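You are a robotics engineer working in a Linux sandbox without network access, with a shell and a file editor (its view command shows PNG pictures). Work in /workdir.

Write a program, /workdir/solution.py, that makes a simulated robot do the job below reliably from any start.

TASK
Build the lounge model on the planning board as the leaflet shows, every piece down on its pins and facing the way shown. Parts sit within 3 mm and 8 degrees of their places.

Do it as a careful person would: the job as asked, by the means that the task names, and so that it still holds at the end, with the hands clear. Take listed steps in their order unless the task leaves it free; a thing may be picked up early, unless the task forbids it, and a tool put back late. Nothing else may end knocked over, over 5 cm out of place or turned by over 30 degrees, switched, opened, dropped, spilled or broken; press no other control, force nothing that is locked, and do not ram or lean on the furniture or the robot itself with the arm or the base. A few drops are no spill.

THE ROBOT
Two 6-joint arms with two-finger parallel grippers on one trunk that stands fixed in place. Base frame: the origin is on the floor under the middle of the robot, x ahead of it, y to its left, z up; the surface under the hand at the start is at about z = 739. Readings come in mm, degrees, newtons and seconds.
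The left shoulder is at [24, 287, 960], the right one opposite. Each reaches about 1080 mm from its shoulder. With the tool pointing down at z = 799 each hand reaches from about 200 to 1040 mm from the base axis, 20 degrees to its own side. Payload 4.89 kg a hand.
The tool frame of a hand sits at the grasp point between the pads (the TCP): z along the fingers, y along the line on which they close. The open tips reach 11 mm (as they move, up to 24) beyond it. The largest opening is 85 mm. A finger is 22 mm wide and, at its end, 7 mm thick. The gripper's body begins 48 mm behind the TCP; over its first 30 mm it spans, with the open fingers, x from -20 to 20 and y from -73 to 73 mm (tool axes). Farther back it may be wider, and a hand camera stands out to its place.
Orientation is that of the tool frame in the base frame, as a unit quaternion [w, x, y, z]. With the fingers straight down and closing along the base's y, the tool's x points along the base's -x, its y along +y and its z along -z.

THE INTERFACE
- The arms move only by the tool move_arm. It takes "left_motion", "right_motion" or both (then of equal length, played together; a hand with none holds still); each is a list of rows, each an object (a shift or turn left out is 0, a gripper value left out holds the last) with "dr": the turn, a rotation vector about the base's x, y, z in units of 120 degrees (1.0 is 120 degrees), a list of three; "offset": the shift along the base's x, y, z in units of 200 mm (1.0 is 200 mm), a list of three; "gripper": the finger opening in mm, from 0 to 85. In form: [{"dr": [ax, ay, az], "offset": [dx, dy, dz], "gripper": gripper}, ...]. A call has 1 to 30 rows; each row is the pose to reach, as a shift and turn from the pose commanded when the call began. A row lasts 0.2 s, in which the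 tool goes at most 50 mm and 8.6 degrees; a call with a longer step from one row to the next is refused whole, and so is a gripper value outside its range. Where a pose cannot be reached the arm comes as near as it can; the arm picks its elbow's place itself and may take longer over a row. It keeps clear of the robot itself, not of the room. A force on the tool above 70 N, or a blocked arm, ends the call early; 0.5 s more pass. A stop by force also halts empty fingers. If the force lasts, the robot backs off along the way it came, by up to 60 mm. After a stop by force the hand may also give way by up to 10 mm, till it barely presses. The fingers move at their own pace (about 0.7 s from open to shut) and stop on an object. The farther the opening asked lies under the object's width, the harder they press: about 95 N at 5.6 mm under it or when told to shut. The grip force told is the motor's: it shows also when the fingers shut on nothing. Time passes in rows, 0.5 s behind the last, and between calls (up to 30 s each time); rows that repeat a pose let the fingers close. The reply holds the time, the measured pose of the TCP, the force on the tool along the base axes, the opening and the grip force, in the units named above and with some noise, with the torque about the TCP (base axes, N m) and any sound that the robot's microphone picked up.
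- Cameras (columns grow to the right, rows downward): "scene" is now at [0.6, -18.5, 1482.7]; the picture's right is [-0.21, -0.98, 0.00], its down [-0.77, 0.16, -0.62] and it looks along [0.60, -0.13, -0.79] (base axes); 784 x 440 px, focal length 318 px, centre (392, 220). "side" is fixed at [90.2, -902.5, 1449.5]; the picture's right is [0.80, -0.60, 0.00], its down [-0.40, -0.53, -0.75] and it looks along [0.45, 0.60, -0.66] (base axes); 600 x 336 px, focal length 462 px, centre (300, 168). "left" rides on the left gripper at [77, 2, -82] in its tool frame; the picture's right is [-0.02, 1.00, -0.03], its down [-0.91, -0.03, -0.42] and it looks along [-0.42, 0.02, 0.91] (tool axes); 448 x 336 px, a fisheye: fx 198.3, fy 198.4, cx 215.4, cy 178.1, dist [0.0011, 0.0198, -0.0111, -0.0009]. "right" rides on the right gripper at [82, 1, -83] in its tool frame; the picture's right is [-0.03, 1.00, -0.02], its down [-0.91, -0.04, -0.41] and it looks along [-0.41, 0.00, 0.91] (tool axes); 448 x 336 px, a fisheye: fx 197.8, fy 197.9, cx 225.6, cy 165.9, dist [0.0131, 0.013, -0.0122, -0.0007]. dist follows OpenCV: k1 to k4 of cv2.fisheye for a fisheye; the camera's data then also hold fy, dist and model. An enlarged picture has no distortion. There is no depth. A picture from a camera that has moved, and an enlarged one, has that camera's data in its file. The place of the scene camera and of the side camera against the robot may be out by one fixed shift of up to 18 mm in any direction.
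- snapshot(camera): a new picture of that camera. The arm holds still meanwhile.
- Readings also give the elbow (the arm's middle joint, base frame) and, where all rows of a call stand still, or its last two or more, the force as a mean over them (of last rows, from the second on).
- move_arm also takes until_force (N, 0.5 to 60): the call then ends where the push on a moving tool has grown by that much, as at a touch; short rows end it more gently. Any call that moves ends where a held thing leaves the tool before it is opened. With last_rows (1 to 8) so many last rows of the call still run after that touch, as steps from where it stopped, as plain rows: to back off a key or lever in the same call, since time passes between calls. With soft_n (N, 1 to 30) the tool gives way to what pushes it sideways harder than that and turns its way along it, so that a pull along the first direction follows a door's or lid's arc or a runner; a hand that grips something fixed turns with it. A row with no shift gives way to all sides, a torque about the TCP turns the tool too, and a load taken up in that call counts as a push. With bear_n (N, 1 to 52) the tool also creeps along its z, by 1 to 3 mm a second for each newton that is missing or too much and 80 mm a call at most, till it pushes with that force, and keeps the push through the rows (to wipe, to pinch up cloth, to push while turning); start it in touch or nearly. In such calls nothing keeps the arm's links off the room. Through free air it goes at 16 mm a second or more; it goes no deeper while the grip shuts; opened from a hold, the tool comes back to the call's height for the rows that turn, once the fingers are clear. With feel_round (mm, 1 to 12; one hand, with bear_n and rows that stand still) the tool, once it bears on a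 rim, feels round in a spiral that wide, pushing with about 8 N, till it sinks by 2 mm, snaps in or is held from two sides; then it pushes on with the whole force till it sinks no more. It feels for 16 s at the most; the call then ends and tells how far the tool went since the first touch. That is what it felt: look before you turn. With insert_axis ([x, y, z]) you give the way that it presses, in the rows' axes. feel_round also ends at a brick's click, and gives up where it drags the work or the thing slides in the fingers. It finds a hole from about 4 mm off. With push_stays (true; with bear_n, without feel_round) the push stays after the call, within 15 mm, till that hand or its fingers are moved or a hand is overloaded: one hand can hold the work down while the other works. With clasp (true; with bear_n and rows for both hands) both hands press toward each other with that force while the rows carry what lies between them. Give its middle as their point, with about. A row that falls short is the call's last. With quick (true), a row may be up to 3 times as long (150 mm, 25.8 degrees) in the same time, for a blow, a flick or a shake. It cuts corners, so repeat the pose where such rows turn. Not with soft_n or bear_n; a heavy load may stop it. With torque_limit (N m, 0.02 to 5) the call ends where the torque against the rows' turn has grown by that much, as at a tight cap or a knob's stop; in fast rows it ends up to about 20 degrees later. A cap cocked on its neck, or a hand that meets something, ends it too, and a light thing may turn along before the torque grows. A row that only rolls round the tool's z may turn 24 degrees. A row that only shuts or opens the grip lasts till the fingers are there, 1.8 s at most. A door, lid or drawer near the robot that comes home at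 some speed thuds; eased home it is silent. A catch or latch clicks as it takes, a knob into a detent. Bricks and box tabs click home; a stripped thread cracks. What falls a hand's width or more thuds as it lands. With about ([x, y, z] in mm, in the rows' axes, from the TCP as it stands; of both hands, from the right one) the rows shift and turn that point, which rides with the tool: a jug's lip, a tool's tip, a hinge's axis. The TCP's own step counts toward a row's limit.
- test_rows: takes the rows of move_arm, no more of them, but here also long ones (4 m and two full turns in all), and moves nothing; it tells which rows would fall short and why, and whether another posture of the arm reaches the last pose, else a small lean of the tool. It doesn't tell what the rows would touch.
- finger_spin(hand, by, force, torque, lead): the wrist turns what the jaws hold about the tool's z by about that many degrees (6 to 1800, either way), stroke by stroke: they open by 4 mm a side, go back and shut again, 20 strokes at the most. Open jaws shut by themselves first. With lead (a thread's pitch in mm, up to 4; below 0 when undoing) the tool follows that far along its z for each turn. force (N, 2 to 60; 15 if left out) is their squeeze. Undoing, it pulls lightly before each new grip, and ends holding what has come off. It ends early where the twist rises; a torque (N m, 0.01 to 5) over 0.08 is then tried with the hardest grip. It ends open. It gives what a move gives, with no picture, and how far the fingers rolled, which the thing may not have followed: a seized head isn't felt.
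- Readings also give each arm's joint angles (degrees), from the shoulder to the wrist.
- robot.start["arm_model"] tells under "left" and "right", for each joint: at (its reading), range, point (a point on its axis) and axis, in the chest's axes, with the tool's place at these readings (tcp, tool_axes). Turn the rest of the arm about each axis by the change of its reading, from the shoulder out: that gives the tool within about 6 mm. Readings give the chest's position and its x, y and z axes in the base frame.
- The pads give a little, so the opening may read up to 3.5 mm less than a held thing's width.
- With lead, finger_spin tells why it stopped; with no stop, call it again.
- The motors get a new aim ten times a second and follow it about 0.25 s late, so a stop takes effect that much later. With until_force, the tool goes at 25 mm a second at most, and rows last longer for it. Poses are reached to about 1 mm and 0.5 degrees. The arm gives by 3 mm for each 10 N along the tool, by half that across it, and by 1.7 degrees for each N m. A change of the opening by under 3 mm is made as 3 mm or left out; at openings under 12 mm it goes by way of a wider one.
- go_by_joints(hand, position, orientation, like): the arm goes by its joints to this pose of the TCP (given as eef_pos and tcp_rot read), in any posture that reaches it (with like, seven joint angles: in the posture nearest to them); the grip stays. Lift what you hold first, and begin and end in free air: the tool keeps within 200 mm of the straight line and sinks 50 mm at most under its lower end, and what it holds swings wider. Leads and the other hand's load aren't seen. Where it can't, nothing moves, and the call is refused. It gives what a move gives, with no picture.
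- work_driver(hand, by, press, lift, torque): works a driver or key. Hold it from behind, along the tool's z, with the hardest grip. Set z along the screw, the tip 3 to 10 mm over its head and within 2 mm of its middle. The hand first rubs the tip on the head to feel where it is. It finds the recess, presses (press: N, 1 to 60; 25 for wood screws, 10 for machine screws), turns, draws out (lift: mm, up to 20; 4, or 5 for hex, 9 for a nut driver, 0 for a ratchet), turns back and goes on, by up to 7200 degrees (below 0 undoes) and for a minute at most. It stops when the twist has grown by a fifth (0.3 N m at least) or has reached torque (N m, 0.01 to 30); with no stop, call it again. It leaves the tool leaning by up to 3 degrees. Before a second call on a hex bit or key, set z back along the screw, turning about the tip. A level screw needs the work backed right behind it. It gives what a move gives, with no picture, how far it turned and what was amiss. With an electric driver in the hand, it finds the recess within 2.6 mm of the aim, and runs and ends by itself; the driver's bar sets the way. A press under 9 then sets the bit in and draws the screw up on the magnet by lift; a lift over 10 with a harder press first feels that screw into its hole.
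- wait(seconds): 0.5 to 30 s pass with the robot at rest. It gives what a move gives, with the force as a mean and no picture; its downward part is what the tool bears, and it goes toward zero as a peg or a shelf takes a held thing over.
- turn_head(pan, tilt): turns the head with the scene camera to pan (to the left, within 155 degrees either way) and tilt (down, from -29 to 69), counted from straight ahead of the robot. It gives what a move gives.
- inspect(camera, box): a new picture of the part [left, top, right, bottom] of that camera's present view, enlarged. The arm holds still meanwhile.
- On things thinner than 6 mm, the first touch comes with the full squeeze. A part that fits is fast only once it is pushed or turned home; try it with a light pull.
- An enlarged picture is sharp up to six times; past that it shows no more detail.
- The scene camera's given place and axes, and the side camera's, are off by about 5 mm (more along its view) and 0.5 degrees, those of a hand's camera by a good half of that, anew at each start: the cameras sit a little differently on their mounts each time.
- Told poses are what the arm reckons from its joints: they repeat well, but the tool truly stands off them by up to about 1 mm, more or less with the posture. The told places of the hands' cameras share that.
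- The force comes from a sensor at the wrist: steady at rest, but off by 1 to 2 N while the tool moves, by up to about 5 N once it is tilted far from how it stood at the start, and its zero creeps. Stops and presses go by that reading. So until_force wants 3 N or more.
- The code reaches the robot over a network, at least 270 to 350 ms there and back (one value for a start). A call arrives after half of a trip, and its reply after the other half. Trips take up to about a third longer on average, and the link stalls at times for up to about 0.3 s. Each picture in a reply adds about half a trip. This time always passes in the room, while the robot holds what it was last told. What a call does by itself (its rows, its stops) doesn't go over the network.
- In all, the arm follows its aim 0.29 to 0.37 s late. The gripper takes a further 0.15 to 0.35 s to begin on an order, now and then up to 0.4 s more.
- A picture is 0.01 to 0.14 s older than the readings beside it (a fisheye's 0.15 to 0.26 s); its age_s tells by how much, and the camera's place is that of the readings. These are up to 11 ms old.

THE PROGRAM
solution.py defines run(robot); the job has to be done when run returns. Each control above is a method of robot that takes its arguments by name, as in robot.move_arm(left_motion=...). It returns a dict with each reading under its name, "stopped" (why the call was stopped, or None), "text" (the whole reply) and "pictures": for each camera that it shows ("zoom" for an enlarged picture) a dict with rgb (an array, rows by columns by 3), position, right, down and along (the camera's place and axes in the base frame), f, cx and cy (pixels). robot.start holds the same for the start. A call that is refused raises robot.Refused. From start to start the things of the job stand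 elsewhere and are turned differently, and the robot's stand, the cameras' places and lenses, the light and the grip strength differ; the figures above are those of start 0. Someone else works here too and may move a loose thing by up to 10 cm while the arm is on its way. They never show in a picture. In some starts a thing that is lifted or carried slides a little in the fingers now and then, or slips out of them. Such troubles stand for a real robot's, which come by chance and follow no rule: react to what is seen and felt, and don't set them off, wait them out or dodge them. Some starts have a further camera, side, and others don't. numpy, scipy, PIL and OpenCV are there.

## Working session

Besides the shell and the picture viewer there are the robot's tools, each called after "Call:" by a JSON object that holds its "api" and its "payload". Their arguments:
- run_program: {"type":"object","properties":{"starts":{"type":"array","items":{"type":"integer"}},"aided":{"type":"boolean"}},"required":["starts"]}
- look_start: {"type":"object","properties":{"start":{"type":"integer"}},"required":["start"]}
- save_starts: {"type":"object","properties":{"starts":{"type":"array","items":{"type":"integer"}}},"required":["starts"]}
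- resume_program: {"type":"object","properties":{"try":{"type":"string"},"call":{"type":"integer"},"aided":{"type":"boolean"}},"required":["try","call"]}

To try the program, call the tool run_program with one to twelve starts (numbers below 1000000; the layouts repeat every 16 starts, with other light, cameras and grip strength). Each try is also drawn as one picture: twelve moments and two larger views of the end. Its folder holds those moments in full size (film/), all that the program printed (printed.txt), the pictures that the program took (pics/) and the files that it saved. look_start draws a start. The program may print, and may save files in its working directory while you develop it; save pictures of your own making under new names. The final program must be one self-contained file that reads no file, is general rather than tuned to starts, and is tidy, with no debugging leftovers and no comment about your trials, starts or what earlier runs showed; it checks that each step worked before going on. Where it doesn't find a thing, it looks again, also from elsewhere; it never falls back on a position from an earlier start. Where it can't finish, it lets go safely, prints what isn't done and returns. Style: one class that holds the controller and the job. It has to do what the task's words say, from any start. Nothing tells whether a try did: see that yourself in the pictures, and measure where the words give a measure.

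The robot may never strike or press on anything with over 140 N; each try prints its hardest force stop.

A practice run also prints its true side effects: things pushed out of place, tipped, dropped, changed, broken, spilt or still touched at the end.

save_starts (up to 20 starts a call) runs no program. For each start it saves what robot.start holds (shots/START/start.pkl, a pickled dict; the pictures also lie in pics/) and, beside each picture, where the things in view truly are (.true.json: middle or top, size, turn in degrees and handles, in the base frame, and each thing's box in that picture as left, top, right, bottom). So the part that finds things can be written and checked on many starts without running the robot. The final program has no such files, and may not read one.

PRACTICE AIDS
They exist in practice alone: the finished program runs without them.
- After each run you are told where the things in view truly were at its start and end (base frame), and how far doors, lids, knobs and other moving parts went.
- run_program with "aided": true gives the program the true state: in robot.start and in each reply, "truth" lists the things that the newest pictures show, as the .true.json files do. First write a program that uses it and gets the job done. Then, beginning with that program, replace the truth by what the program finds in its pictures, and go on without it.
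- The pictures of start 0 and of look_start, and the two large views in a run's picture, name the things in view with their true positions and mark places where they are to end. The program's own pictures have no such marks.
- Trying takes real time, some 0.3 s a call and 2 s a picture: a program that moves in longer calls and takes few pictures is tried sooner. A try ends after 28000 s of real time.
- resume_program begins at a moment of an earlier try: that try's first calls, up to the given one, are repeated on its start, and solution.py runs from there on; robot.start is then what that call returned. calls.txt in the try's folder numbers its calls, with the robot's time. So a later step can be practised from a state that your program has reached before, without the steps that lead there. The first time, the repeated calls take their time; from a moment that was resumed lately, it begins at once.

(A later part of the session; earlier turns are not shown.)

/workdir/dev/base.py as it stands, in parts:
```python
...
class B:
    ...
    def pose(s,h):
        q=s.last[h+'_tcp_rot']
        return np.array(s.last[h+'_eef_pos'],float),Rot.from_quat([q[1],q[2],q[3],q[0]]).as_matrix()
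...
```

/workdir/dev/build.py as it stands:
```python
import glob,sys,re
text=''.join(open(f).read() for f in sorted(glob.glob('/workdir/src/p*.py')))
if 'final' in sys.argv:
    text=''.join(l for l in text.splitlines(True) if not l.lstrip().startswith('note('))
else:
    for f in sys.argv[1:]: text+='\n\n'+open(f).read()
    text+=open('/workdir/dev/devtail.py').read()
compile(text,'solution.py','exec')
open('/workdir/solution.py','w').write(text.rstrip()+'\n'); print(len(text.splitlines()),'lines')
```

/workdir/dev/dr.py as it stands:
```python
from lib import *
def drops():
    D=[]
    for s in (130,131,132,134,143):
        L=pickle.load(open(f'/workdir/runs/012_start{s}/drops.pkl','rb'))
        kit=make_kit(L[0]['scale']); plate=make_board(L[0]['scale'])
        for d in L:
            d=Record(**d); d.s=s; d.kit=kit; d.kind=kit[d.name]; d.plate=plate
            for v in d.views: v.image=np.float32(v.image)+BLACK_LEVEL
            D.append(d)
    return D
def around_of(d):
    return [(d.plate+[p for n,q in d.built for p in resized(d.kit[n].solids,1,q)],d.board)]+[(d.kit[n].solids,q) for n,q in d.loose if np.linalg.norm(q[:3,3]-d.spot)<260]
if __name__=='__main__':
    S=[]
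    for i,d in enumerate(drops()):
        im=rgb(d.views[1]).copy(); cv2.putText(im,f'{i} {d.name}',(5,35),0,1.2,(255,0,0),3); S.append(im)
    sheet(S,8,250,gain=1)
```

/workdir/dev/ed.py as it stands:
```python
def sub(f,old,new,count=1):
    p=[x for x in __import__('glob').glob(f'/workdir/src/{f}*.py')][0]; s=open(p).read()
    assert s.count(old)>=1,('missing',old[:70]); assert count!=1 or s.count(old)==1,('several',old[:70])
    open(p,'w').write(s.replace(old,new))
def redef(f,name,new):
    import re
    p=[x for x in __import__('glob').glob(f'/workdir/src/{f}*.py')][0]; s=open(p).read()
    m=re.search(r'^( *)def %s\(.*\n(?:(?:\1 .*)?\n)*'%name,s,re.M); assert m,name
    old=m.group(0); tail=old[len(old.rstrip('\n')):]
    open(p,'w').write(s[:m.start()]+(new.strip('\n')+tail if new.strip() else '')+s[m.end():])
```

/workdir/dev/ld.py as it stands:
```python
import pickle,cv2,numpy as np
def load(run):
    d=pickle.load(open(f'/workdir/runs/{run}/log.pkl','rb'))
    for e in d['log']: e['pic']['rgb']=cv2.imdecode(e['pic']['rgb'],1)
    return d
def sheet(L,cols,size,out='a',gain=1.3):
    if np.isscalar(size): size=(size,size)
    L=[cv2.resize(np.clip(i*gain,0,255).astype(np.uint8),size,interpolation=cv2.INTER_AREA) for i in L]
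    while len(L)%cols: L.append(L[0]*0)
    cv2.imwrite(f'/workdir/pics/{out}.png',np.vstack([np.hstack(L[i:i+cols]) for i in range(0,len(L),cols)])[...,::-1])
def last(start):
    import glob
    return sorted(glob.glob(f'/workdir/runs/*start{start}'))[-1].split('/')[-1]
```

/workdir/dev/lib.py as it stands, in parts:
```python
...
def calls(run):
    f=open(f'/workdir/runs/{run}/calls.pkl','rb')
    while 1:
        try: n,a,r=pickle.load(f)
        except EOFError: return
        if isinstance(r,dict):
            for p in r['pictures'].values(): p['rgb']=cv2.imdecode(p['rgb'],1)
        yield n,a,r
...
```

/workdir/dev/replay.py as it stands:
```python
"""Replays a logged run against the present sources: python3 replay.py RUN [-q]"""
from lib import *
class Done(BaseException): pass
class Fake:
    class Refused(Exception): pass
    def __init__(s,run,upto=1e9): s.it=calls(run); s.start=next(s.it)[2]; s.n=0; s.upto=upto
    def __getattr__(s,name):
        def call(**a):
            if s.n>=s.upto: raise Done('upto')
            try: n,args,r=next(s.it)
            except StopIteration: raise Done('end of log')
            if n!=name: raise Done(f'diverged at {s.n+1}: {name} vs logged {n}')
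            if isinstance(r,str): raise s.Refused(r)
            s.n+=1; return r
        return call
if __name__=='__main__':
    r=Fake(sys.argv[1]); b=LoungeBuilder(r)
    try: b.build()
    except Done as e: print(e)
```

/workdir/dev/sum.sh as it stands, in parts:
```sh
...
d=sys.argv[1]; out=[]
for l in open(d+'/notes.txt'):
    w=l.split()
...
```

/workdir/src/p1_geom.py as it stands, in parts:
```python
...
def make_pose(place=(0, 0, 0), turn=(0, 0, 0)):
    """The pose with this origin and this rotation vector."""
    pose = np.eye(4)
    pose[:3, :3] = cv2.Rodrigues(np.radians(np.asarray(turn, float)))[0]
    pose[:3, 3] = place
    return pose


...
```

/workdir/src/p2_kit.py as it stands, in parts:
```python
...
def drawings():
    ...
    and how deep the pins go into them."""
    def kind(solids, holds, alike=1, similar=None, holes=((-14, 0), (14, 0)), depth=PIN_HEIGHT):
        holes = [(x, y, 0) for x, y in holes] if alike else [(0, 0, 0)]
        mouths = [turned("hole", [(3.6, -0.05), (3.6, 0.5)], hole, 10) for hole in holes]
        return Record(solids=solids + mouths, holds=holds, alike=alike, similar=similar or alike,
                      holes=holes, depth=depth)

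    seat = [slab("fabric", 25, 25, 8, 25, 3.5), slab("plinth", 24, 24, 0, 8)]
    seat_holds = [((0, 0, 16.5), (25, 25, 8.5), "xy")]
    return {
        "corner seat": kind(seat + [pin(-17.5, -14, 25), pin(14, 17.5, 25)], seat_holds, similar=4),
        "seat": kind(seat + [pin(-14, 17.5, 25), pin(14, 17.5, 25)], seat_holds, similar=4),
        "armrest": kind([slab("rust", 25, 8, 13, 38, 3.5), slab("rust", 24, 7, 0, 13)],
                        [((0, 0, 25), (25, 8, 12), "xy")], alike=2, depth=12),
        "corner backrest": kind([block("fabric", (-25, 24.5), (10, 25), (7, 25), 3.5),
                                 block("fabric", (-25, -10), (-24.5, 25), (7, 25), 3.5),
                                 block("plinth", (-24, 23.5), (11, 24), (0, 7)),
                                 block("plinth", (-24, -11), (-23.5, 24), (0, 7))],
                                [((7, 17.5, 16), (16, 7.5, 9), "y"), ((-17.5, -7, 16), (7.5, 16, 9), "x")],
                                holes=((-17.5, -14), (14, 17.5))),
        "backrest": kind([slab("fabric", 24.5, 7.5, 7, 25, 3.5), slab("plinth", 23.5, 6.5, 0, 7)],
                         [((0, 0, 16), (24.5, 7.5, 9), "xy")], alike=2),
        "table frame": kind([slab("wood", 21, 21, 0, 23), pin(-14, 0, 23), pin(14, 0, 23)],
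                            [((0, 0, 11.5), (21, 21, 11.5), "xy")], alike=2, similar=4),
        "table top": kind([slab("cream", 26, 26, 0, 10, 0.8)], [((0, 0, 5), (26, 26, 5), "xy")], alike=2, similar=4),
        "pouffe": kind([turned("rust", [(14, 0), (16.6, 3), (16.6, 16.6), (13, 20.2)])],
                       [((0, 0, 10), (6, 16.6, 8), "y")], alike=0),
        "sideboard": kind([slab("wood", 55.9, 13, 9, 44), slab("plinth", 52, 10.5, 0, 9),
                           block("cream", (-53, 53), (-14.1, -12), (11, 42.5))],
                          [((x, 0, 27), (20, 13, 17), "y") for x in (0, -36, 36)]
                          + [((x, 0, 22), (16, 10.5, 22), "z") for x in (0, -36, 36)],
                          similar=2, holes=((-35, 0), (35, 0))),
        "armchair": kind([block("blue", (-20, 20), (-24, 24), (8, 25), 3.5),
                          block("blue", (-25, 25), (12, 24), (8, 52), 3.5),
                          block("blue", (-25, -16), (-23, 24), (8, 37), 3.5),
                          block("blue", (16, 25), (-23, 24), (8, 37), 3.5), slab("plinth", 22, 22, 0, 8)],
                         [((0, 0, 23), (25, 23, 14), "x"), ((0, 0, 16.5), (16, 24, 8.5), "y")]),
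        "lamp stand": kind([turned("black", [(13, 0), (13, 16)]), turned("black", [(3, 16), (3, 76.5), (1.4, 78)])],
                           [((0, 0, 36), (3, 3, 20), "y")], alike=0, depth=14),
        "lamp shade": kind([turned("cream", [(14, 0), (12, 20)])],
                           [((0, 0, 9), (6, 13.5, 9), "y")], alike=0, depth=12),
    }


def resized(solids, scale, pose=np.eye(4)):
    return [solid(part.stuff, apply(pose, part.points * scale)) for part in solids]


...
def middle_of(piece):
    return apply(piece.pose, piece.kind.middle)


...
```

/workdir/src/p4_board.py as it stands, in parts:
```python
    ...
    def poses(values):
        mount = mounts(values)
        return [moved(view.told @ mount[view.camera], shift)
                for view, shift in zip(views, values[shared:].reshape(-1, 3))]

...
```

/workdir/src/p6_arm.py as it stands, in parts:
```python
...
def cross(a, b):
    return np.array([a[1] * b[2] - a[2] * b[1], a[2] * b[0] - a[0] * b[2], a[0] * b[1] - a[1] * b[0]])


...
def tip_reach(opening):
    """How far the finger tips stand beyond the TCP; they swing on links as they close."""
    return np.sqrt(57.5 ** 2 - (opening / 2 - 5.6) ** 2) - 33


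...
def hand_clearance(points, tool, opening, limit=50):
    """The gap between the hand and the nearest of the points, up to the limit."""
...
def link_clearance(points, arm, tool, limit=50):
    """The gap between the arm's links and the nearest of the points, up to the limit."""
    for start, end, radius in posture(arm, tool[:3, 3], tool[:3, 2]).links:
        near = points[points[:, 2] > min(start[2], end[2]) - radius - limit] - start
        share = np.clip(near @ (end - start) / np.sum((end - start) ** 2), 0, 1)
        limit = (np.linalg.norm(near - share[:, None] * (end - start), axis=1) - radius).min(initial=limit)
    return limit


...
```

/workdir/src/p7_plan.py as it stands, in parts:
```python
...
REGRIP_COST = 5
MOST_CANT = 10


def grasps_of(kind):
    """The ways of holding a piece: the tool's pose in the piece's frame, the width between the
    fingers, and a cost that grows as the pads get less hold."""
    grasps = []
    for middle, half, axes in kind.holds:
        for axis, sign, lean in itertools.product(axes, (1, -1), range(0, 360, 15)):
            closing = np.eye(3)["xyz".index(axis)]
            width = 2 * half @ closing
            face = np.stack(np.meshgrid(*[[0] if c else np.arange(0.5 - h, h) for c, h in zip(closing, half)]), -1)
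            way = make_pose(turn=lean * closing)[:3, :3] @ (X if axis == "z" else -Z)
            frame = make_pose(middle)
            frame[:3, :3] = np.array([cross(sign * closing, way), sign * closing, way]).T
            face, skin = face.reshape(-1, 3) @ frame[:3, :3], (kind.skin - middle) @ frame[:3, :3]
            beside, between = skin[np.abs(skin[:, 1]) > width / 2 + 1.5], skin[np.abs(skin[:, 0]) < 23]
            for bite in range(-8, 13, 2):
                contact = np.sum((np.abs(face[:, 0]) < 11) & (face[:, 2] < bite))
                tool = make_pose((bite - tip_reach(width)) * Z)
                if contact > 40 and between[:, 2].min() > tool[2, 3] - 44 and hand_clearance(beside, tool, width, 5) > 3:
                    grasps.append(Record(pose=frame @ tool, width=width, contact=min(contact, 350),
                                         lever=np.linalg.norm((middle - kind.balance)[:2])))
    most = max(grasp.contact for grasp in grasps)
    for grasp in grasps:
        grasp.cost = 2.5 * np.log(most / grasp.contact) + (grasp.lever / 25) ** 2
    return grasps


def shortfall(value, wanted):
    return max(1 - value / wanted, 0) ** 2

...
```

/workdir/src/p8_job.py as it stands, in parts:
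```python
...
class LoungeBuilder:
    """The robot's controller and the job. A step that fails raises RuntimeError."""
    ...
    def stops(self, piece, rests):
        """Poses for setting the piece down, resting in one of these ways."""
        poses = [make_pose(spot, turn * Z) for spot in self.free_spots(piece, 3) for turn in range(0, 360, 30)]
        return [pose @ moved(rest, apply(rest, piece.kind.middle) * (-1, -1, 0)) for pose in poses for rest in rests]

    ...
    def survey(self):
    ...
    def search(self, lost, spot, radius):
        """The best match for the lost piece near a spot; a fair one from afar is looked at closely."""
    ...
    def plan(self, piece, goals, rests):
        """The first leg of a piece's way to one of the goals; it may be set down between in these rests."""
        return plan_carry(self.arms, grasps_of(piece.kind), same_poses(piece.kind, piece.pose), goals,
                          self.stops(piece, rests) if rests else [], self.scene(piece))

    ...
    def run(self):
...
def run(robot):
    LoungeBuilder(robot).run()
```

```bash
kill -- -$(cat /tmp/bash_jobs.1000/ff882c1ee4fc/pid); cd /workdir/dev && export OMP_NUM_THREADS=1 OPENBLAS_NUM_THREADS=1 && cat > /tmp/e.py <<'E'
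from ed import *
redef('p7','grasps_of','''
def grasps_of(kind):
    """The ways of holding a piece: the tool's pose in the piece's frame, the width between the
    fingers, and a cost that grows as the pads get less hold."""
    grasps = []
    for middle, half, axes in kind.holds:
        for axis, sign, lean in itertools.product(axes, (1, -1), range(0, 360, 15)):
            closing = np.eye(3)["xyz".index(axis)]
            width = 2 * half @ closing
            face = np.stack(np.meshgrid(*[[0] if c else np.arange(0.5 - h, h) for c, h in zip(closing, half)]), -1)
            way = make_pose(turn=lean * closing)[:3, :3] @ (X if axis == "z" else -Z)
            frame = make_pose(middle)
            frame[:3, :3] = np.array([cross(sign * closing, way), sign * closing, way]).T
            face, skin = face.reshape(-1, 3) @ frame[:3, :3], (kind.skin - middle) @ frame[:3, :3]
            beside, between = skin[np.abs(skin[:, 1]) > width / 2 + 1.5], skin[np.abs(skin[:, 0]) < 23]
            for bite in range(-8, 13, 2):
                contact = min(np.sum((np.abs(face[:, 0]) < 11) & (face[:, 2] < bite)), AMPLE_CONTACT)
                tool = make_pose((bite - tip_reach(width)) * Z)
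                if contact > 40 and between[:, 2].min() > tool[2, 3] - 44 and hand_clearance(beside, tool, width, 5) > 3:
                    grasps.append(Record(pose=frame @ tool, width=width, contact=contact,
                                         lever=np.linalg.norm((middle - kind.balance)[:2])))
                if contact == AMPLE_CONTACT:
                    break
    most = max(grasp.contact for grasp in grasps)
    for grasp in grasps:
        grasp.cost = 2.5 * np.log(most / grasp.contact) + (grasp.lever / 25) ** 2
    return grasps
''')
sub('p7','MOST_CANT = 10\n','MOST_CANT = 10\nAMPLE_CONTACT = 350  # square mm between a pad and the piece\n')
E
PYTHONPATH=. python3 /tmp/e.py; cat > /tmp/prof.py <<'E'
from dr import *
from replay import Fake
import lib,cProfile,pstats
D=drops(); lib.note=lambda *a: None
import os
b=LoungeBuilder(Fake('012_start130')); b.survey()
print({k:len(grasps_of(v)) for k,v in b.kit.items()},len(b.room))
for i in (3,1):
    d=D[i]; b.board=d.board
    b.built=[Record(kind=b.kit[n],pose=q,solids=resized(b.kit[n].solids,1,q)) for n,q in d.built]
    p=Record(kind=b.kit[d.name],pose=pickle.load(open(f'/tmp/hunt{i}.pkl','rb')))
    b.loose=[Record(kind=b.kit[n],pose=q) for n,q in d.loose]+[p]
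    if i==3:
        print(middle_of(p),b.table,p.pose[:3,2],[(o.kind.name,middle_of(o)) for o in b.loose if np.linalg.norm(middle_of(o)-middle_of(p))<70])
cProfile.run('b.plan(p,b.stops(p,p.kind.rests[:1]),[])','/tmp/p'); pstats.Stats('/tmp/p').sort_stats('cumtime').print_stats(12)
E
PYTHONPATH=. python3 /tmp/prof.py | cut -c1-260
```

```text
Traceback (most recent call last):
  File "/tmp/prof.py", line 1, in <module>
    from dr import *
  File "/workdir/dev/dr.py", line 1, in <module>
    from lib import *
  File "/workdir/dev/lib.py", line 2, in <module>
    for _f in sorted(glob.glob('/workdir/src/p*.py')): exec(compile(open(_f).read(),_f,'exec'))
                                                       ~~~~^^^^^^^^^^^^^^^^^^^^^^^^^^^^^^^^^^^^
  File "/workdir/src/p1_geom.py", line 10, in <module>
    import cv2
ModuleNotFoundError: No module named 'cv2'
```

```bash
cd /workdir/dev && export OMP_NUM_THREADS=1 OPENBLAS_NUM_THREADS=1 && python3 - < /tmp/prof.py | cut -c1-260
```

```text
{'corner seat': 696, 'seat': 696, 'armrest': 728, 'corner backrest': 448, 'backrest': 770, 'table frame': 568, 'table top': 928, 'pouffe': 390, 'sideboard': 1490, 'armchair': 644, 'lamp stand': 266, 'lamp shade': 406} 5785
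[549.07 -95.37 742.52] 730.4501398342845 [  0.74   0.67   0.01] [('backrest', array([506.50, -86.64, 742.49])), ('lamp shade', array([549.07, -95.37, 742.52]))]
Tue Jan  5 07:49:00 2027    /tmp/p

         11474616 function calls in 20.942 seconds

   Ordered by: cumulative time
   List reduced from 169 to 12 due to restriction <12>

   ncalls  tottime  percall  cumtime  percall filename:lineno(function)
        1    0.000    0.000   20.941   20.941 {built-in method builtins.exec}
        1    0.000    0.000   20.941   20.941 <string>:1(<module>)
        1    0.001    0.001   20.850   20.850 /workdir/src/p8_job.py:498(plan)
        1    0.000    0.000   20.725   20.725 /workdir/src/p7_plan.py:78(plan_carry)
        2    0.000    0.000   20.725   10.363 /workdir/src/p7_plan.py:81(costs_at)
       38    0.235    0.006   20.725    0.545 /workdir/src/p7_plan.py:51(holding_costs)
    14845    0.023    0.000   11.683    0.001 /workdir/src/p6_arm.py:134(arm_clearance)
    29690    5.935    0.000   11.363    0.000 /workdir/src/p6_arm.py:125(link_clearance)
   107887    2.530    0.000    4.299    0.000 /workdir/src/p6_arm.py:18(posture)
    25583    1.885    0.000    4.266    0.000 /workdir/src/p6_arm.py:114(hand_clearance)
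  1270161    3.397    0.000    3.397    0.000 {method 'reduce' of 'numpy.ufunc' objects}
```

```bash
cd /workdir/dev && export OMP_NUM_THREADS=1 OPENBLAS_NUM_THREADS=1 && python3 - <<'E'
from ed import *
sub('p2','''    seat_holds = [((0, 0, 16.5), (25, 25, 8.5), "xy")]''','''    seat_holds = [((0, 0, 16.5), (25, 25, 8.5), "xy")]''')
sub('p2','''[((0, 0, 25), (25, 8, 12), "xy")], alike=2''','''[((0, 0, 25), (25, 8, 12), "xy"), ((0, 0, 19), (21, 5, 19), "z")], alike=2''')
sub('p2','''[((0, 0, 16), (24.5, 7.5, 9), "xy")], alike=2''','''[((0, 0, 16), (24.5, 7.5, 9), "xy"), ((0, 0, 12.5), (21, 4.5, 12.5), "z")], alike=2''')
sub('p2','''[((0, 0, 5), (26, 26, 5), "xy")]''','''[((0, 0, 5), (26, 26, 5), "xyz")]''')
sub('p2','''[((0, 0, 10), (6, 16.6, 8), "y")]''','''[((0, 0, 10), (6, 16.6, 8), "y"), ((0, 0, 10.1), (9, 9, 10.1), "z")]''')
sub('p2','''[((0, 0, 9), (6, 13.5, 9), "y")]''','''[((0, 0, 9), (6, 13.5, 9), "y"), ((0, 0, 10), (8, 8, 10), "z")]''')
sub('p6','''        share = np.clip(near @ (end - start) / np.sum((end - start) ** 2), 0, 1)
        limit = (np.linalg.norm(near - share[:, None] * (end - start), axis=1) - radius).min(initial=limit)
''','''        if len(near):
            share = np.clip(near @ (end - start) / np.sum((end - start) ** 2), 0, 1)
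            limit = min(limit, np.linalg.norm(near - share[:, None] * (end - start), axis=1).min() - radius)
''')
E
cat > probe13.py <<'E'
class Faulty(LoungeBuilder):
    """lets go on purpose now and then"""
    rate = 0.3
    fuse = None

    def take_hold(self, arm, piece, grasp):
        super().take_hold(arm, piece, grasp)
        self.rng = getattr(self, "rng", None) or np.random.default_rng(int(self.board[0, 3] * 100))
        self.fuse = int(self.rng.integers(3, 18)) if self.rng.random() < self.rate and not self.mishaps else None

    def follow(self, arm, poses, opening=None, **options):
        if arm.held and self.fuse is not None:
            if options:
                self.fuse = None
            elif self.fuse < len(poses):
                n, self.fuse, piece = self.fuse, None, arm.held
                if n: super().follow(arm, poses[:n])
                arm.held = None
                super().follow(arm, (poses[n:] + poses[-1:] * 3)[:3], arm.width + 25)
                piece.pose = self.tool(arm) @ arm.grip
                raise RuntimeError(f"DROPPED {piece.kind.name}")
            else:
                self.fuse -= len(poses)
        return super().follow(arm, poses, opening, **options)

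    def add_to_model(self, piece):
        if not self.mishaps and self.rng.random() < 0.2:
            raise RuntimeError(f"ALARM {piece.kind.name}")
        super().add_to_model(piece)


def print(*words, **options):
    import builtins
    if options or not words[0].startswith("Setback"): builtins.print(*words, **options)


def run(robot):
    Faulty(robot).run()
E
python3 build.py probe13.py
```

```text
1816 lines
```

Call:
{"api": "run_program", "payload": {"starts": [144,145,146,147,148,149], "aided": true}}

```text
start 144: the program ran to its end; ended at 1597 s after 489 calls; force stops 0; side effects: none; picture: runs/013_start144/film.png
truly, at the start (base frame, mm): planning board middle [565.0, -111.0, 756.0], turned 173.0 degrees; model seat middle [483.0, 132.0, 755.0], turned 134.0 degrees; model backrest middle [736.0, -537.0, 752.0], turned 123.0 degrees; model seat middle [573.0, 326.0, 755.0], turned 131.0 degrees; model corner backrest middle [664.0, -600.0, 752.0], turned 149.0 degrees; model backrest middle [578.0, -321.0, 752.0], turned 92.0 degrees; model seat middle [916.0, 184.0, 755.0], turned 75.0 degrees; model backrest middle [546.0, -386.0, 752.0], turned 133.0 degrees; model table top middle [395.0, 348.0, 744.0], turned 30.0 degrees; model seat middle [698.0, 267.0, 755.0], turned -93.0 degrees; model backrest middle [868.0, -401.0, 752.0], turned 33.0 degrees; model corner seat middle [697.0, 117.0, 755.0], turned 141.0 degrees; model lamp stand middle [571.0, -534.0, 778.0], turned -76.0 degrees; model armrest middle [765.0, -605.0, 758.0], turned -2.0 degrees; model armrest middle [612.0, -420.0, 758.0], turned 1.0 degrees; model table frame middle [579.0, 144.0, 754.0], turned -145.0 degrees
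truly, at the end (base frame, mm): planning board middle [565.0, -111.0, 756.0], turned 173.0 degrees; model seat middle [627.0, -199.0, 774.0], turned 174.0 degrees; model backrest middle [736.0, -537.0, 752.0], turned 123.0 degrees; model seat middle [561.0, 315.0, 755.0], turned 131.0 degrees; model corner backrest middle [664.0, -600.0, 752.0], turned 149.0 degrees; model backrest middle [578.0, -321.0, 752.0], turned 92.0 degrees; model seat middle [916.0, 184.0, 755.0], turned 75.0 degrees; model backrest middle [546.0, -386.0, 752.0], turned 133.0 degrees; model table top middle [395.0, 348.0, 744.0], turned 30.0 degrees; model seat middle [698.0, 267.0, 755.0], turned -93.0 degrees; model backrest middle [868.0, -401.0, 752.0], turned 33.0 degrees; model corner seat middle [679.0, -204.0, 774.0], turned 173.0 degrees; model lamp stand middle [571.0, -534.0, 778.0], turned -76.0 degrees; model armrest middle [765.0, -605.0, 758.0], turned -2.0 degrees; model armrest middle [612.0, -420.0, 758.0], turned 1.0 degrees; model table frame middle [579.0, 144.0, 754.0], turned -145.0 degrees
Giving up: the seat is nowhere to be found.
Not done: seat, seat, seat, armrest, armrest, corner backrest, backrest, backrest, backrest, backrest, table frame, table top, pouffe, sideboard, armchair, lamp stand, lamp shade.
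real 1848 cpu 691 calls 489

start 145: the program ran to its end; ended at 1780 s after 543 calls; force stops 0; side effects: none; picture: runs/013_start145/film.png
truly, at the start (base frame, mm): planning board middle [715.0, 121.0, 753.0], turned -89.0 degrees; model seat middle [747.0, -265.0, 752.0], turned 96.0 degrees; model backrest middle [836.0, -314.0, 749.0], turned -151.0 degrees; model seat middle [676.0, 379.0, 752.0], turned 114.0 degrees; model corner backrest middle [742.0, 574.0, 749.0], turned 171.0 degrees; model backrest middle [846.0, -130.0, 749.0], turned 12.0 degrees; model seat middle [484.0, 43.0, 752.0], turned -29.0 degrees; model backrest middle [856.0, -187.0, 749.0], turned 77.0 degrees; model table top middle [571.0, 580.0, 741.0], turned -117.0 degrees; model seat middle [588.0, 427.0, 752.0], turned 84.0 degrees; model backrest middle [508.0, 222.0, 749.0], turned 103.0 degrees; model corner seat middle [753.0, 429.0, 752.0], turned -135.0 degrees; model lamp stand middle [462.0, -41.0, 776.0], turned -100.0 degrees; model armrest middle [678.0, -224.0, 755.0], turned 88.0 degrees; model armrest middle [555.0, -210.0, 755.0], turned -81.0 degrees; model table frame middle [543.0, 332.0, 751.0], turned 22.0 degrees
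truly, at the end (base frame, mm): planning board middle [715.0, 121.0, 753.0], turned -89.0 degrees; model seat middle [668.0, -95.0, 752.0], turned 12.0 degrees; model backrest middle [836.0, -314.0, 749.0], turned -151.0 degrees; model seat middle [742.0, 248.0, 772.0], turned 1.0 degrees; model corner backrest middle [742.0, 574.0, 749.0], turned 171.0 degrees; model backrest middle [846.0, -130.0, 749.0], turned 12.0 degrees; model seat middle [795.0, 196.0, 772.0], turned -89.0 degrees; model backrest middle [856.0, -187.0, 749.0], turned 77.0 degrees; model table top middle [571.0, 580.0, 741.0], turned -117.0 degrees; model seat middle [796.0, 144.0, 772.0], turned -89.0 degrees; model backrest middle [508.0, 222.0, 749.0], turned 103.0 degrees; model corner seat middle [794.0, 249.0, 772.0], turned -89.0 degrees; model lamp stand middle [462.0, -41.0, 776.0], turned -100.0 degrees; model armrest middle [678.0, -224.0, 755.0], turned 88.0 degrees; model armrest middle [555.0, -210.0, 755.0], turned -81.0 degrees; model table frame middle [543.0, 332.0, 751.0], turned 22.0 degrees
Giving up: the seat is nowhere to be found.
Not done: seat, armrest, armrest, corner backrest, backrest, backrest, backrest, backrest, table frame, table top, pouffe, sideboard, armchair, lamp stand, lamp shade.
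real 1965 cpu 710 calls 543

start 146: the program ran to its end; ended at 1174 s after 499 calls; force stops 0; side effects: none; picture: runs/013_start146/film.png
truly, at the start (base frame, mm): planning board middle [710.0, 52.0, 747.0], turned -79.0 degrees; model seat middle [450.0, 165.0, 746.0], turned -166.0 degrees; model backrest middle [421.0, -218.0, 743.0], turned 125.0 degrees; model seat middle [729.0, 300.0, 746.0], turned -13.0 degrees; model corner backrest middle [880.0, -281.0, 743.0], turned -147.0 degrees; model backrest middle [508.0, -87.0, 743.0], turned 2.0 degrees; model seat middle [700.0, 453.0, 746.0], turned 39.0 degrees; model backrest middle [538.0, 288.0, 743.0], turned 84.0 degrees; model table top middle [488.0, 514.0, 735.0], turned -45.0 degrees; model seat middle [499.0, 400.0, 746.0], turned -25.0 degrees; model backrest middle [769.0, -200.0, 743.0], turned -94.0 degrees; model corner seat middle [635.0, 345.0, 746.0], turned -30.0 degrees; model lamp stand middle [794.0, -136.0, 768.0], turned -121.0 degrees; model armrest middle [481.0, 36.0, 749.0], turned -98.0 degrees; model armrest middle [815.0, -297.0, 749.0], turned -115.0 degrees; model table frame middle [669.0, -350.0, 745.0], turned -88.0 degrees
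truly, at the end (base frame, mm): planning board middle [710.0, 52.0, 747.0], turned -79.0 degrees; model seat middle [666.0, 166.0, 765.0], turned 12.0 degrees; model backrest middle [712.0, 192.0, 786.0], turned -170.0 degrees; model seat middle [773.0, 136.0, 765.0], turned -79.0 degrees; model corner backrest middle [763.0, 185.0, 786.0], turned -79.0 degrees; model backrest middle [789.0, 139.0, 786.0], turned -79.0 degrees; model seat middle [782.0, 87.0, 765.0], turned -80.0 degrees; model backrest middle [799.0, 90.0, 786.0], turned 101.0 degrees; model table top middle [696.0, 84.0, 777.0], turned -79.0 degrees; model seat middle [715.0, 175.0, 765.0], turned 10.0 degrees; model backrest middle [662.0, 182.0, 786.0], turned -169.0 degrees; model corner seat middle [764.0, 185.0, 765.0], turned -79.0 degrees; model lamp stand middle [592.0, 153.0, 788.0], turned -111.0 degrees; model armrest middle [788.0, 54.0, 768.0], turned -169.0 degrees; model armrest middle [633.0, 161.0, 768.0], turned -79.0 degrees; model table frame middle [696.0, 84.0, 764.0], turned 101.0 degrees
The lounge is built.
real 1142 cpu 185 calls 499

start 147: the program ran to its end; ended at 1996 s after 616 calls; force stops 0; side effects: none; picture: runs/013_start147/film.png
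truly, at the start (base frame, mm): planning board middle [509.0, -134.0, 751.0], turned -2.0 degrees; model seat middle [677.0, 22.0, 749.0], turned -84.0 degrees; model backrest middle [715.0, 189.0, 747.0], turned -142.0 degrees; model seat middle [608.0, 322.0, 749.0], turned -15.0 degrees; model corner backrest middle [923.0, -368.0, 747.0], turned -108.0 degrees; model backrest middle [686.0, -282.0, 747.0], turned 14.0 degrees; model seat middle [679.0, -532.0, 749.0], turned -24.0 degrees; model backrest middle [523.0, -581.0, 747.0], turned -127.0 degrees; model table top middle [765.0, 319.0, 739.0], turned 8.0 degrees; model seat middle [640.0, 107.0, 749.0], turned -168.0 degrees; model backrest middle [638.0, -375.0, 747.0], turned 111.0 degrees; model corner seat middle [817.0, -51.0, 749.0], turned 124.0 degrees; model lamp stand middle [758.0, -32.0, 771.0], turned -7.0 degrees; model armrest middle [745.0, -373.0, 753.0], turned -121.0 degrees; model armrest middle [759.0, -183.0, 753.0], turned -166.0 degrees; model table frame middle [396.0, 220.0, 748.0], turned 0.0 degrees
truly, at the end (base frame, mm): planning board middle [509.0, -134.0, 751.0], turned -2.0 degrees; model seat middle [492.0, -59.0, 768.0], turned -2.0 degrees; model backrest middle [715.0, 189.0, 747.0], turned -142.0 degrees; model seat middle [630.0, 275.0, 749.0], turned -90.0 degrees; model corner backrest middle [923.0, -368.0, 747.0], turned -108.0 degrees; model backrest middle [686.0, -282.0, 747.0], turned 14.0 degrees; model seat middle [444.0, -57.0, 768.0], turned -3.0 degrees; model backrest middle [523.0, -581.0, 747.0], turned -127.0 degrees; model table top middle [765.0, 319.0, 739.0], turned 8.0 degrees; model seat middle [393.0, -102.0, 768.0], turned 88.0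 degrees; model backrest middle [638.0, -375.0, 747.0], turned 111.0 degrees; model corner seat middle [395.0, -55.0, 768.0], turned -2.0 degrees; model lamp stand middle [758.0, -32.0, 771.0], turned -7.0 degrees; model armrest middle [745.0, -373.0, 753.0], turned -121.0 degrees; model armrest middle [759.0, -183.0, 753.0], turned -166.0 degrees; model table frame middle [396.0, 220.0, 748.0], turned 0.0 degrees
Giving up: the seat is nowhere to be found.
Not done: seat, armrest, armrest, corner backrest, backrest, backrest, backrest, backrest, table frame, table top, pouffe, sideboard, armchair, lamp stand, lamp shade.
real 2330 cpu 943 calls 616

start 148: the program ran to its end; ended at 1657 s after 669 calls; force stops 0; side effects: none; picture: runs/013_start148/film.png
truly, at the start (base frame, mm): planning board middle [696.0, 39.0, 747.0], turned -165.0 degrees; model seat middle [860.0, 501.0, 746.0], turned 111.0 degrees; model backrest middle [595.0, -143.0, 743.0], turned 36.0 degrees; model seat middle [769.0, -200.0, 746.0], turned -106.0 degrees; model corner backrest middle [657.0, 292.0, 743.0], turned -111.0 degrees; model backrest middle [503.0, -131.0, 743.0], turned 171.0 degrees; model seat middle [853.0, 247.0, 746.0], turned 58.0 degrees; model backrest middle [963.0, -340.0, 743.0], turned -11.0 degrees; model table top middle [786.0, 302.0, 736.0], turned -123.0 degrees; model seat middle [700.0, 374.0, 746.0], turned 81.0 degrees; model backrest middle [608.0, -222.0, 743.0], turned 98.0 degrees; model corner seat middle [668.0, 527.0, 746.0], turned 91.0 degrees; model lamp stand middle [796.0, -125.0, 768.0], turned -55.0 degrees; model armrest middle [686.0, -368.0, 749.0], turned -173.0 degrees; model armrest middle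 [700.0, -132.0, 749.0], turned 49.0 degrees; model table frame middle [586.0, 380.0, 745.0], turned 85.0 degrees
truly, at the end (base frame, mm): planning board middle [696.0, 39.0, 747.0], turned -165.0 degrees; model seat middle [736.0, -27.0, 764.0], turned -164.0 degrees; model backrest middle [786.0, -30.0, 785.0], turned 16.0 degrees; model seat middle [782.0, -14.0, 764.0], turned -165.0 degrees; model corner backrest middle [828.0, -1.0, 785.0], turned -164.0 degrees; model backrest middle [741.0, -43.0, 785.0], turned -165.0 degrees; model seat middle [803.0, 91.0, 764.0], turned -74.0 degrees; model backrest middle [819.0, 95.0, 785.0], turned 106.0 degrees; model table top middle [726.0, 55.0, 776.0], turned -164.0 degrees; model seat middle [816.0, 45.0, 764.0], turned -74.0 degrees; model backrest middle [832.0, 49.0, 785.0], turned 106.0 degrees; model corner seat middle [828.0, -1.0, 764.0], turned -164.0 degrees; model lamp stand middle [783.0, 161.0, 786.0], turned -40.0 degrees; model armrest middle [705.0, -36.0, 768.0], turned -74.0 degrees; model armrest middle [794.0, 122.0, 768.0], turned 15.0 degrees; model table frame middle [726.0, 55.0, 763.0], turned 16.0 degrees
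The lounge is built.
real 1753 cpu 436 calls 669

start 149: the program ran to its end; ended at 1795 s after 725 calls; force stops 0; side effects: none; picture: runs/013_start149/film.png
truly, at the start (base frame, mm): planning board middle [639.0, -145.0, 753.0], turned -91.0 degrees; model seat middle [488.0, 207.0, 751.0], turned -150.0 degrees; model backrest middle [412.0, -125.0, 748.0], turned -76.0 degrees; model seat middle [650.0, 190.0, 751.0], turned 24.0 degrees; model corner backrest middle [401.0, -303.0, 748.0], turned 116.0 degrees; model backrest middle [920.0, -390.0, 748.0], turned -14.0 degrees; model seat middle [819.0, 200.0, 751.0], turned 102.0 degrees; model backrest middle [533.0, -510.0, 748.0], turned -65.0 degrees; model table top middle [672.0, 394.0, 740.0], turned -123.0 degrees; model seat middle [412.0, 97.0, 751.0], turned -25.0 degrees; model backrest middle [798.0, -171.0, 748.0], turned -93.0 degrees; model corner seat middle [721.0, 62.0, 751.0], turned 89.0 degrees; model lamp stand middle [492.0, -373.0, 777.0], turned 145.0 degrees; model armrest middle [679.0, -623.0, 755.0], turned 131.0 degrees; model armrest middle [709.0, -478.0, 755.0], turned -49.0 degrees; model table frame middle [470.0, 329.0, 750.0], turned -89.0 degrees
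truly, at the end (base frame, mm): planning board middle [639.0, -145.0, 753.0], turned -91.0 degrees; model seat middle [617.0, -11.0, 773.0], turned -1.0 degrees; model backrest middle [745.0, -68.0, 796.0], turned -91.0 degrees; model seat middle [725.0, -123.0, 773.0], turned -91.0 degrees; model corner backrest middle [728.0, -14.0, 796.0], turned -91.0 degrees; model backrest middle [617.0, 7.0, 796.0], turned -1.0 degrees; model seat middle [672.0, -12.0, 773.0], turned -1.0 degrees; model backrest middle [744.0, -124.0, 796.0], turned 89.0 degrees; model table top middle [632.0, -109.0, 786.0], turned -91.0 degrees; model seat middle [726.0, -68.0, 773.0], turned -91.0 degrees; model backrest middle [673.0, 6.0, 796.0], turned -1.0 degrees; model corner seat middle [727.0, -13.0, 773.0], turned -91.0 degrees; model lamp stand middle [533.0, -10.0, 798.0], turned -162.0 degrees; model armrest middle [725.0, -160.0, 777.0], turned 179.0 degrees; model armrest middle [580.0, -11.0, 777.0], turned -91.0 degrees; model table frame middle [631.0, -108.0, 772.0], turned -91.0 degrees
The lounge is built.
real 1903 cpu 490 calls 725
```

```bash
cd /workdir/runs && cat > ../dev/rec.sh <<'E'
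#!/bin/bash
# rec.sh RUNNO [START..]: digest of recoveries
n=$1; shift
for d in /workdir/runs/${n}_start*; do s=${d##*start}; if [ $# -gt 0 ] && [[ ! " $* " =~ " $s " ]]; then continue; fi
python3 - $d <<'P'
import sys,re
d=sys.argv[1]; out=[]; ns=0
for l in open(d+'/notes.txt'):
    w=l.split()
    if len(w)<2: continue
    if w[1]=='TROUBLE': out.append('\n  @%s !%s:'%(w[0],' '.join(w[2:])[-44:])); ns=0
    elif w[1]=='search':
        ns+=1; m=re.search(r'\] (\d+) \[(.*?)\] tilt (\S+) q (\S+)',l); p=[float(x) for x in m[2].split()]
        if ns<=5: out.append('%s(%d,%d,%d t%d q%s)'%('W' if m[1]=='120' else 'c',*p,float(m[3]),m[4].replace('0.','.')))
    elif w[1]=='CLEAR':
        ns=0; m=re.search(r'CLEAR (.*?) \[.*tilt (\S+) (\S+) \w+ (\S+) contact (\d+) lean (\S+) (\S+)',l); out.append('CLR[%s %d>%d c%.0f]'%(m[1][:5],float(m[2]),float(m[3]),float(m[4])))
    elif w[1]=='built': out.append('\n  built '+w[2])
print(d.split('start')[-1],' '.join(out)[:2600])
P
done
E
chmod +x ../dev/rec.sh; ../dev/rec.sh 013
```

```text
144 
  @96 !ALARM corner seat: c(678,-205,34 t0 q.60) 
  @139 !DROPPED seat: c(567,317,25 t24 q.24) W(568,321,20 t103 q.25) c(548,303,40 t89 q.23) c(567,320,25 t63 q.22) W(570,308,19 t101 q.23) 
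  built 2
145 
  @132 !DROPPED seat: c(675,370,15 t0 q.89) 
  @170 !DROPPED seat: c(679,-76,21 t93 q.23) W(632,-45,76 t91 q.21) c(671,-111,20 t92 q.29) c(664,-108,71 t95 q.18) W(631,-45,70 t90 q.20) 
  built 4
146 
  @90 !DROPPED corner seat: c(636,338,15 t0 q.87) 
  @155 !DROPPED seat: c(714,175,34 t0 q.72) 
  @199 !ALARM armrest: c(787,53,37 t0 q.79) 
  @278 !ALARM backrest: c(797,89,55 t0 q.62) 
  @301 !DROPPED backrest: c(599,-44,64 t10 q.33) W(511,-104,12 t0 q.90) c(511,-105,12 t0 q.87) 
  @413 !ALARM pouffe: c(647,1,29 t2 q.81) 
  @455 !ALARM armchair: c(705,-61,43 t0 q.79) 
  built 19
147 
  @126 !ALARM seat: c(491,-58,33 t0 q.66) 
  @163 !DROPPED seat: c(558,238,78 t88 q.10) W(592,357,10 t169 q.71) c(592,358,10 t171 q.75) CLR[seat 171>90 c15] c(592,358,10 t171 q.75) CLR[seat 171>90 c15] c(592,357,10 t172 q.76) CLR[seat 172>90 c15] c(554,99,22 t90 q.79) CLR[seat 90>0 c5] c(640,274,22 t84 q.20) W(630,275,13 t0 q.88) c(612,280,22 t84 q.21) c(618,275,20 t76 q.24) c(913,-179,35 t103 q.32) 
  built 4
148 
  @106 !DROPPED seat: c(756,-8,81 t99 q.30) W(769,-47,32 t0 q.68) c(769,-47,32 t0 q.69) CLR[seat 0>0 c0] c(429,0,13 t0 q.90) 
  @198 !DROPPED seat: c(736,323,13 t0 q.79) 
  @250 !DROPPED armrest: c(693,-110,49 t85 q.29) W(654,-143,6 t89 q.68) c(654,-143,6 t88 q.76) CLR[armre 88>0 c11] c(431,-1,16 t0 q.82) 
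  @332 !ALARM armrest: c(794,121,35 t0 q.76) 
  @445 !DROPPED table top: c(802,296,3 t0 q.94) 
  @527 !DROPPED armchair: c(608,-4,136 t8 q.10) W(662,-110,31 t125 q.46) c(664,-113,33 t115 q.52) c(664,-114,32 t115 q.59) CLR[armch 115>0 c9] c(506,-197,28 t81 q.39) W(506,-197,28 t80 q.41) c(506,-197,28 t79 q.41) c(505,-199,23 t0 q.66) 
  @654 !ALARM lamp shade: c(783,161,88 t0 q.69) 
  built 19
149 
  @115 !the corner seat does not go down on its pins: c(804,349,17 t0 q.91) 
  @156 !orner seat does not seem to sit in its place: c(727,-13,37 t0 q.65) 
  @214 !ALARM seat: c(672,-11,37 t0 q.74) 
  @253 !DROPPED armrest: c(690,-541,20 t0 q.82) 
  @289 !DROPPED armrest: c(679,-357,7 t90 q.60) CLR[armre 90>90 c14] c(554,149,8 t88 q.83) CLR[armre 88>0 c7] c(405,24,19 t0 q.84) 
  @389 !ALARM corner backrest: c(728,-13,60 t0 q.70) 
  @460 !ALARM backrest: c(672,5,61 t0 q.68) 
  @484 !DROPPED backrest: c(745,-314,44 t124 q.15) W(864,-362,7 t91 q.81) c(864,-362,7 t91 q.80) CLR[backr 91>90 c16] c(404,0,8 t94 q.76) CLR[backr 94>0 c9] c(554,150,13 t0 q.83) 
  @627 !ALARM pouffe: c(561,-186,32 t1 q.81) 
  @682 !ALARM lamp stand: c(533,-9,62 t0 q.86) 
  @710 !ALARM lamp shade: c(533,-9,102 t0 q.74) 
  built 19
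```

```bash
cd /workdir/dev && grep -n "search" ../runs/013_start147/notes.txt | sed -n '8,11p' | cut -c1-150; grep "search" ../runs/013_start144/notes.txt | sed -n '2,3p' | cut -c1-150;  grep "search" ../runs/013_start145/notes.txt | sed -n '2,3p' | cut -c1-150; cat > q2.py <<'E'
"""q2.py RUN:CALL ...: the three search pictures ending at these calls"""
from lib import *
S=[]
for a in sys.argv[1:]:
    run,c=a.split(':'); L=[]
    for i,(n,args,r) in enumerate(calls(run.replace('_','_start'))):
        if i>int(c): break
        if n=='inspect': L.append(r['pictures']['zoom']['rgb'])
    for im in L[-3:]:
        im=im.copy(); cv2.putText(im,a,(5,35),0,1.2,(255,255,0),2); S.append(im)
sheet(S,6,280,gain=1.1)
E
```

```text
156:276 search seat [630.   275.   750.73] 30 [640.39 274.65  22.82] tilt 84.84 q 0.20
160:282 search seat [630.   275.   756.03] 120 [630.12 275.25  13.74] tilt 0.43 q 0.88
164:288 search seat [630.12 275.25 749.77] 30 [612.71 280.09  22.29] tilt 84.42 q 0.21
168:294 search seat [628.22 274.52 750.73] 30 [618.02 275.35  20.03] tilt 76.52 q 0.24
153 search seat [573.26 326.22 816.31] 30 [567.79 317.51  25.8 ] tilt 24.55 q 0.24
159 search seat [573.26 326.22 760.78] 120 [568.69 321.7   20.09] tilt 103.88 q 0.25
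184 search seat [673.92 -24.59 818.83] 30 [679.52 -76.18  21.82] tilt 93.85 q 0.23
190 search seat [673.92 -24.59 756.39] 120 [632.73 -45.18  76.96] tilt 91.22 q 0.21
```

```bash
cd /workdir/dev && python3 q2.py 013_147:282 013_147:288 013_144:153 013_144:159 013_145:184 013_145:190
```

```text
(no output)
```

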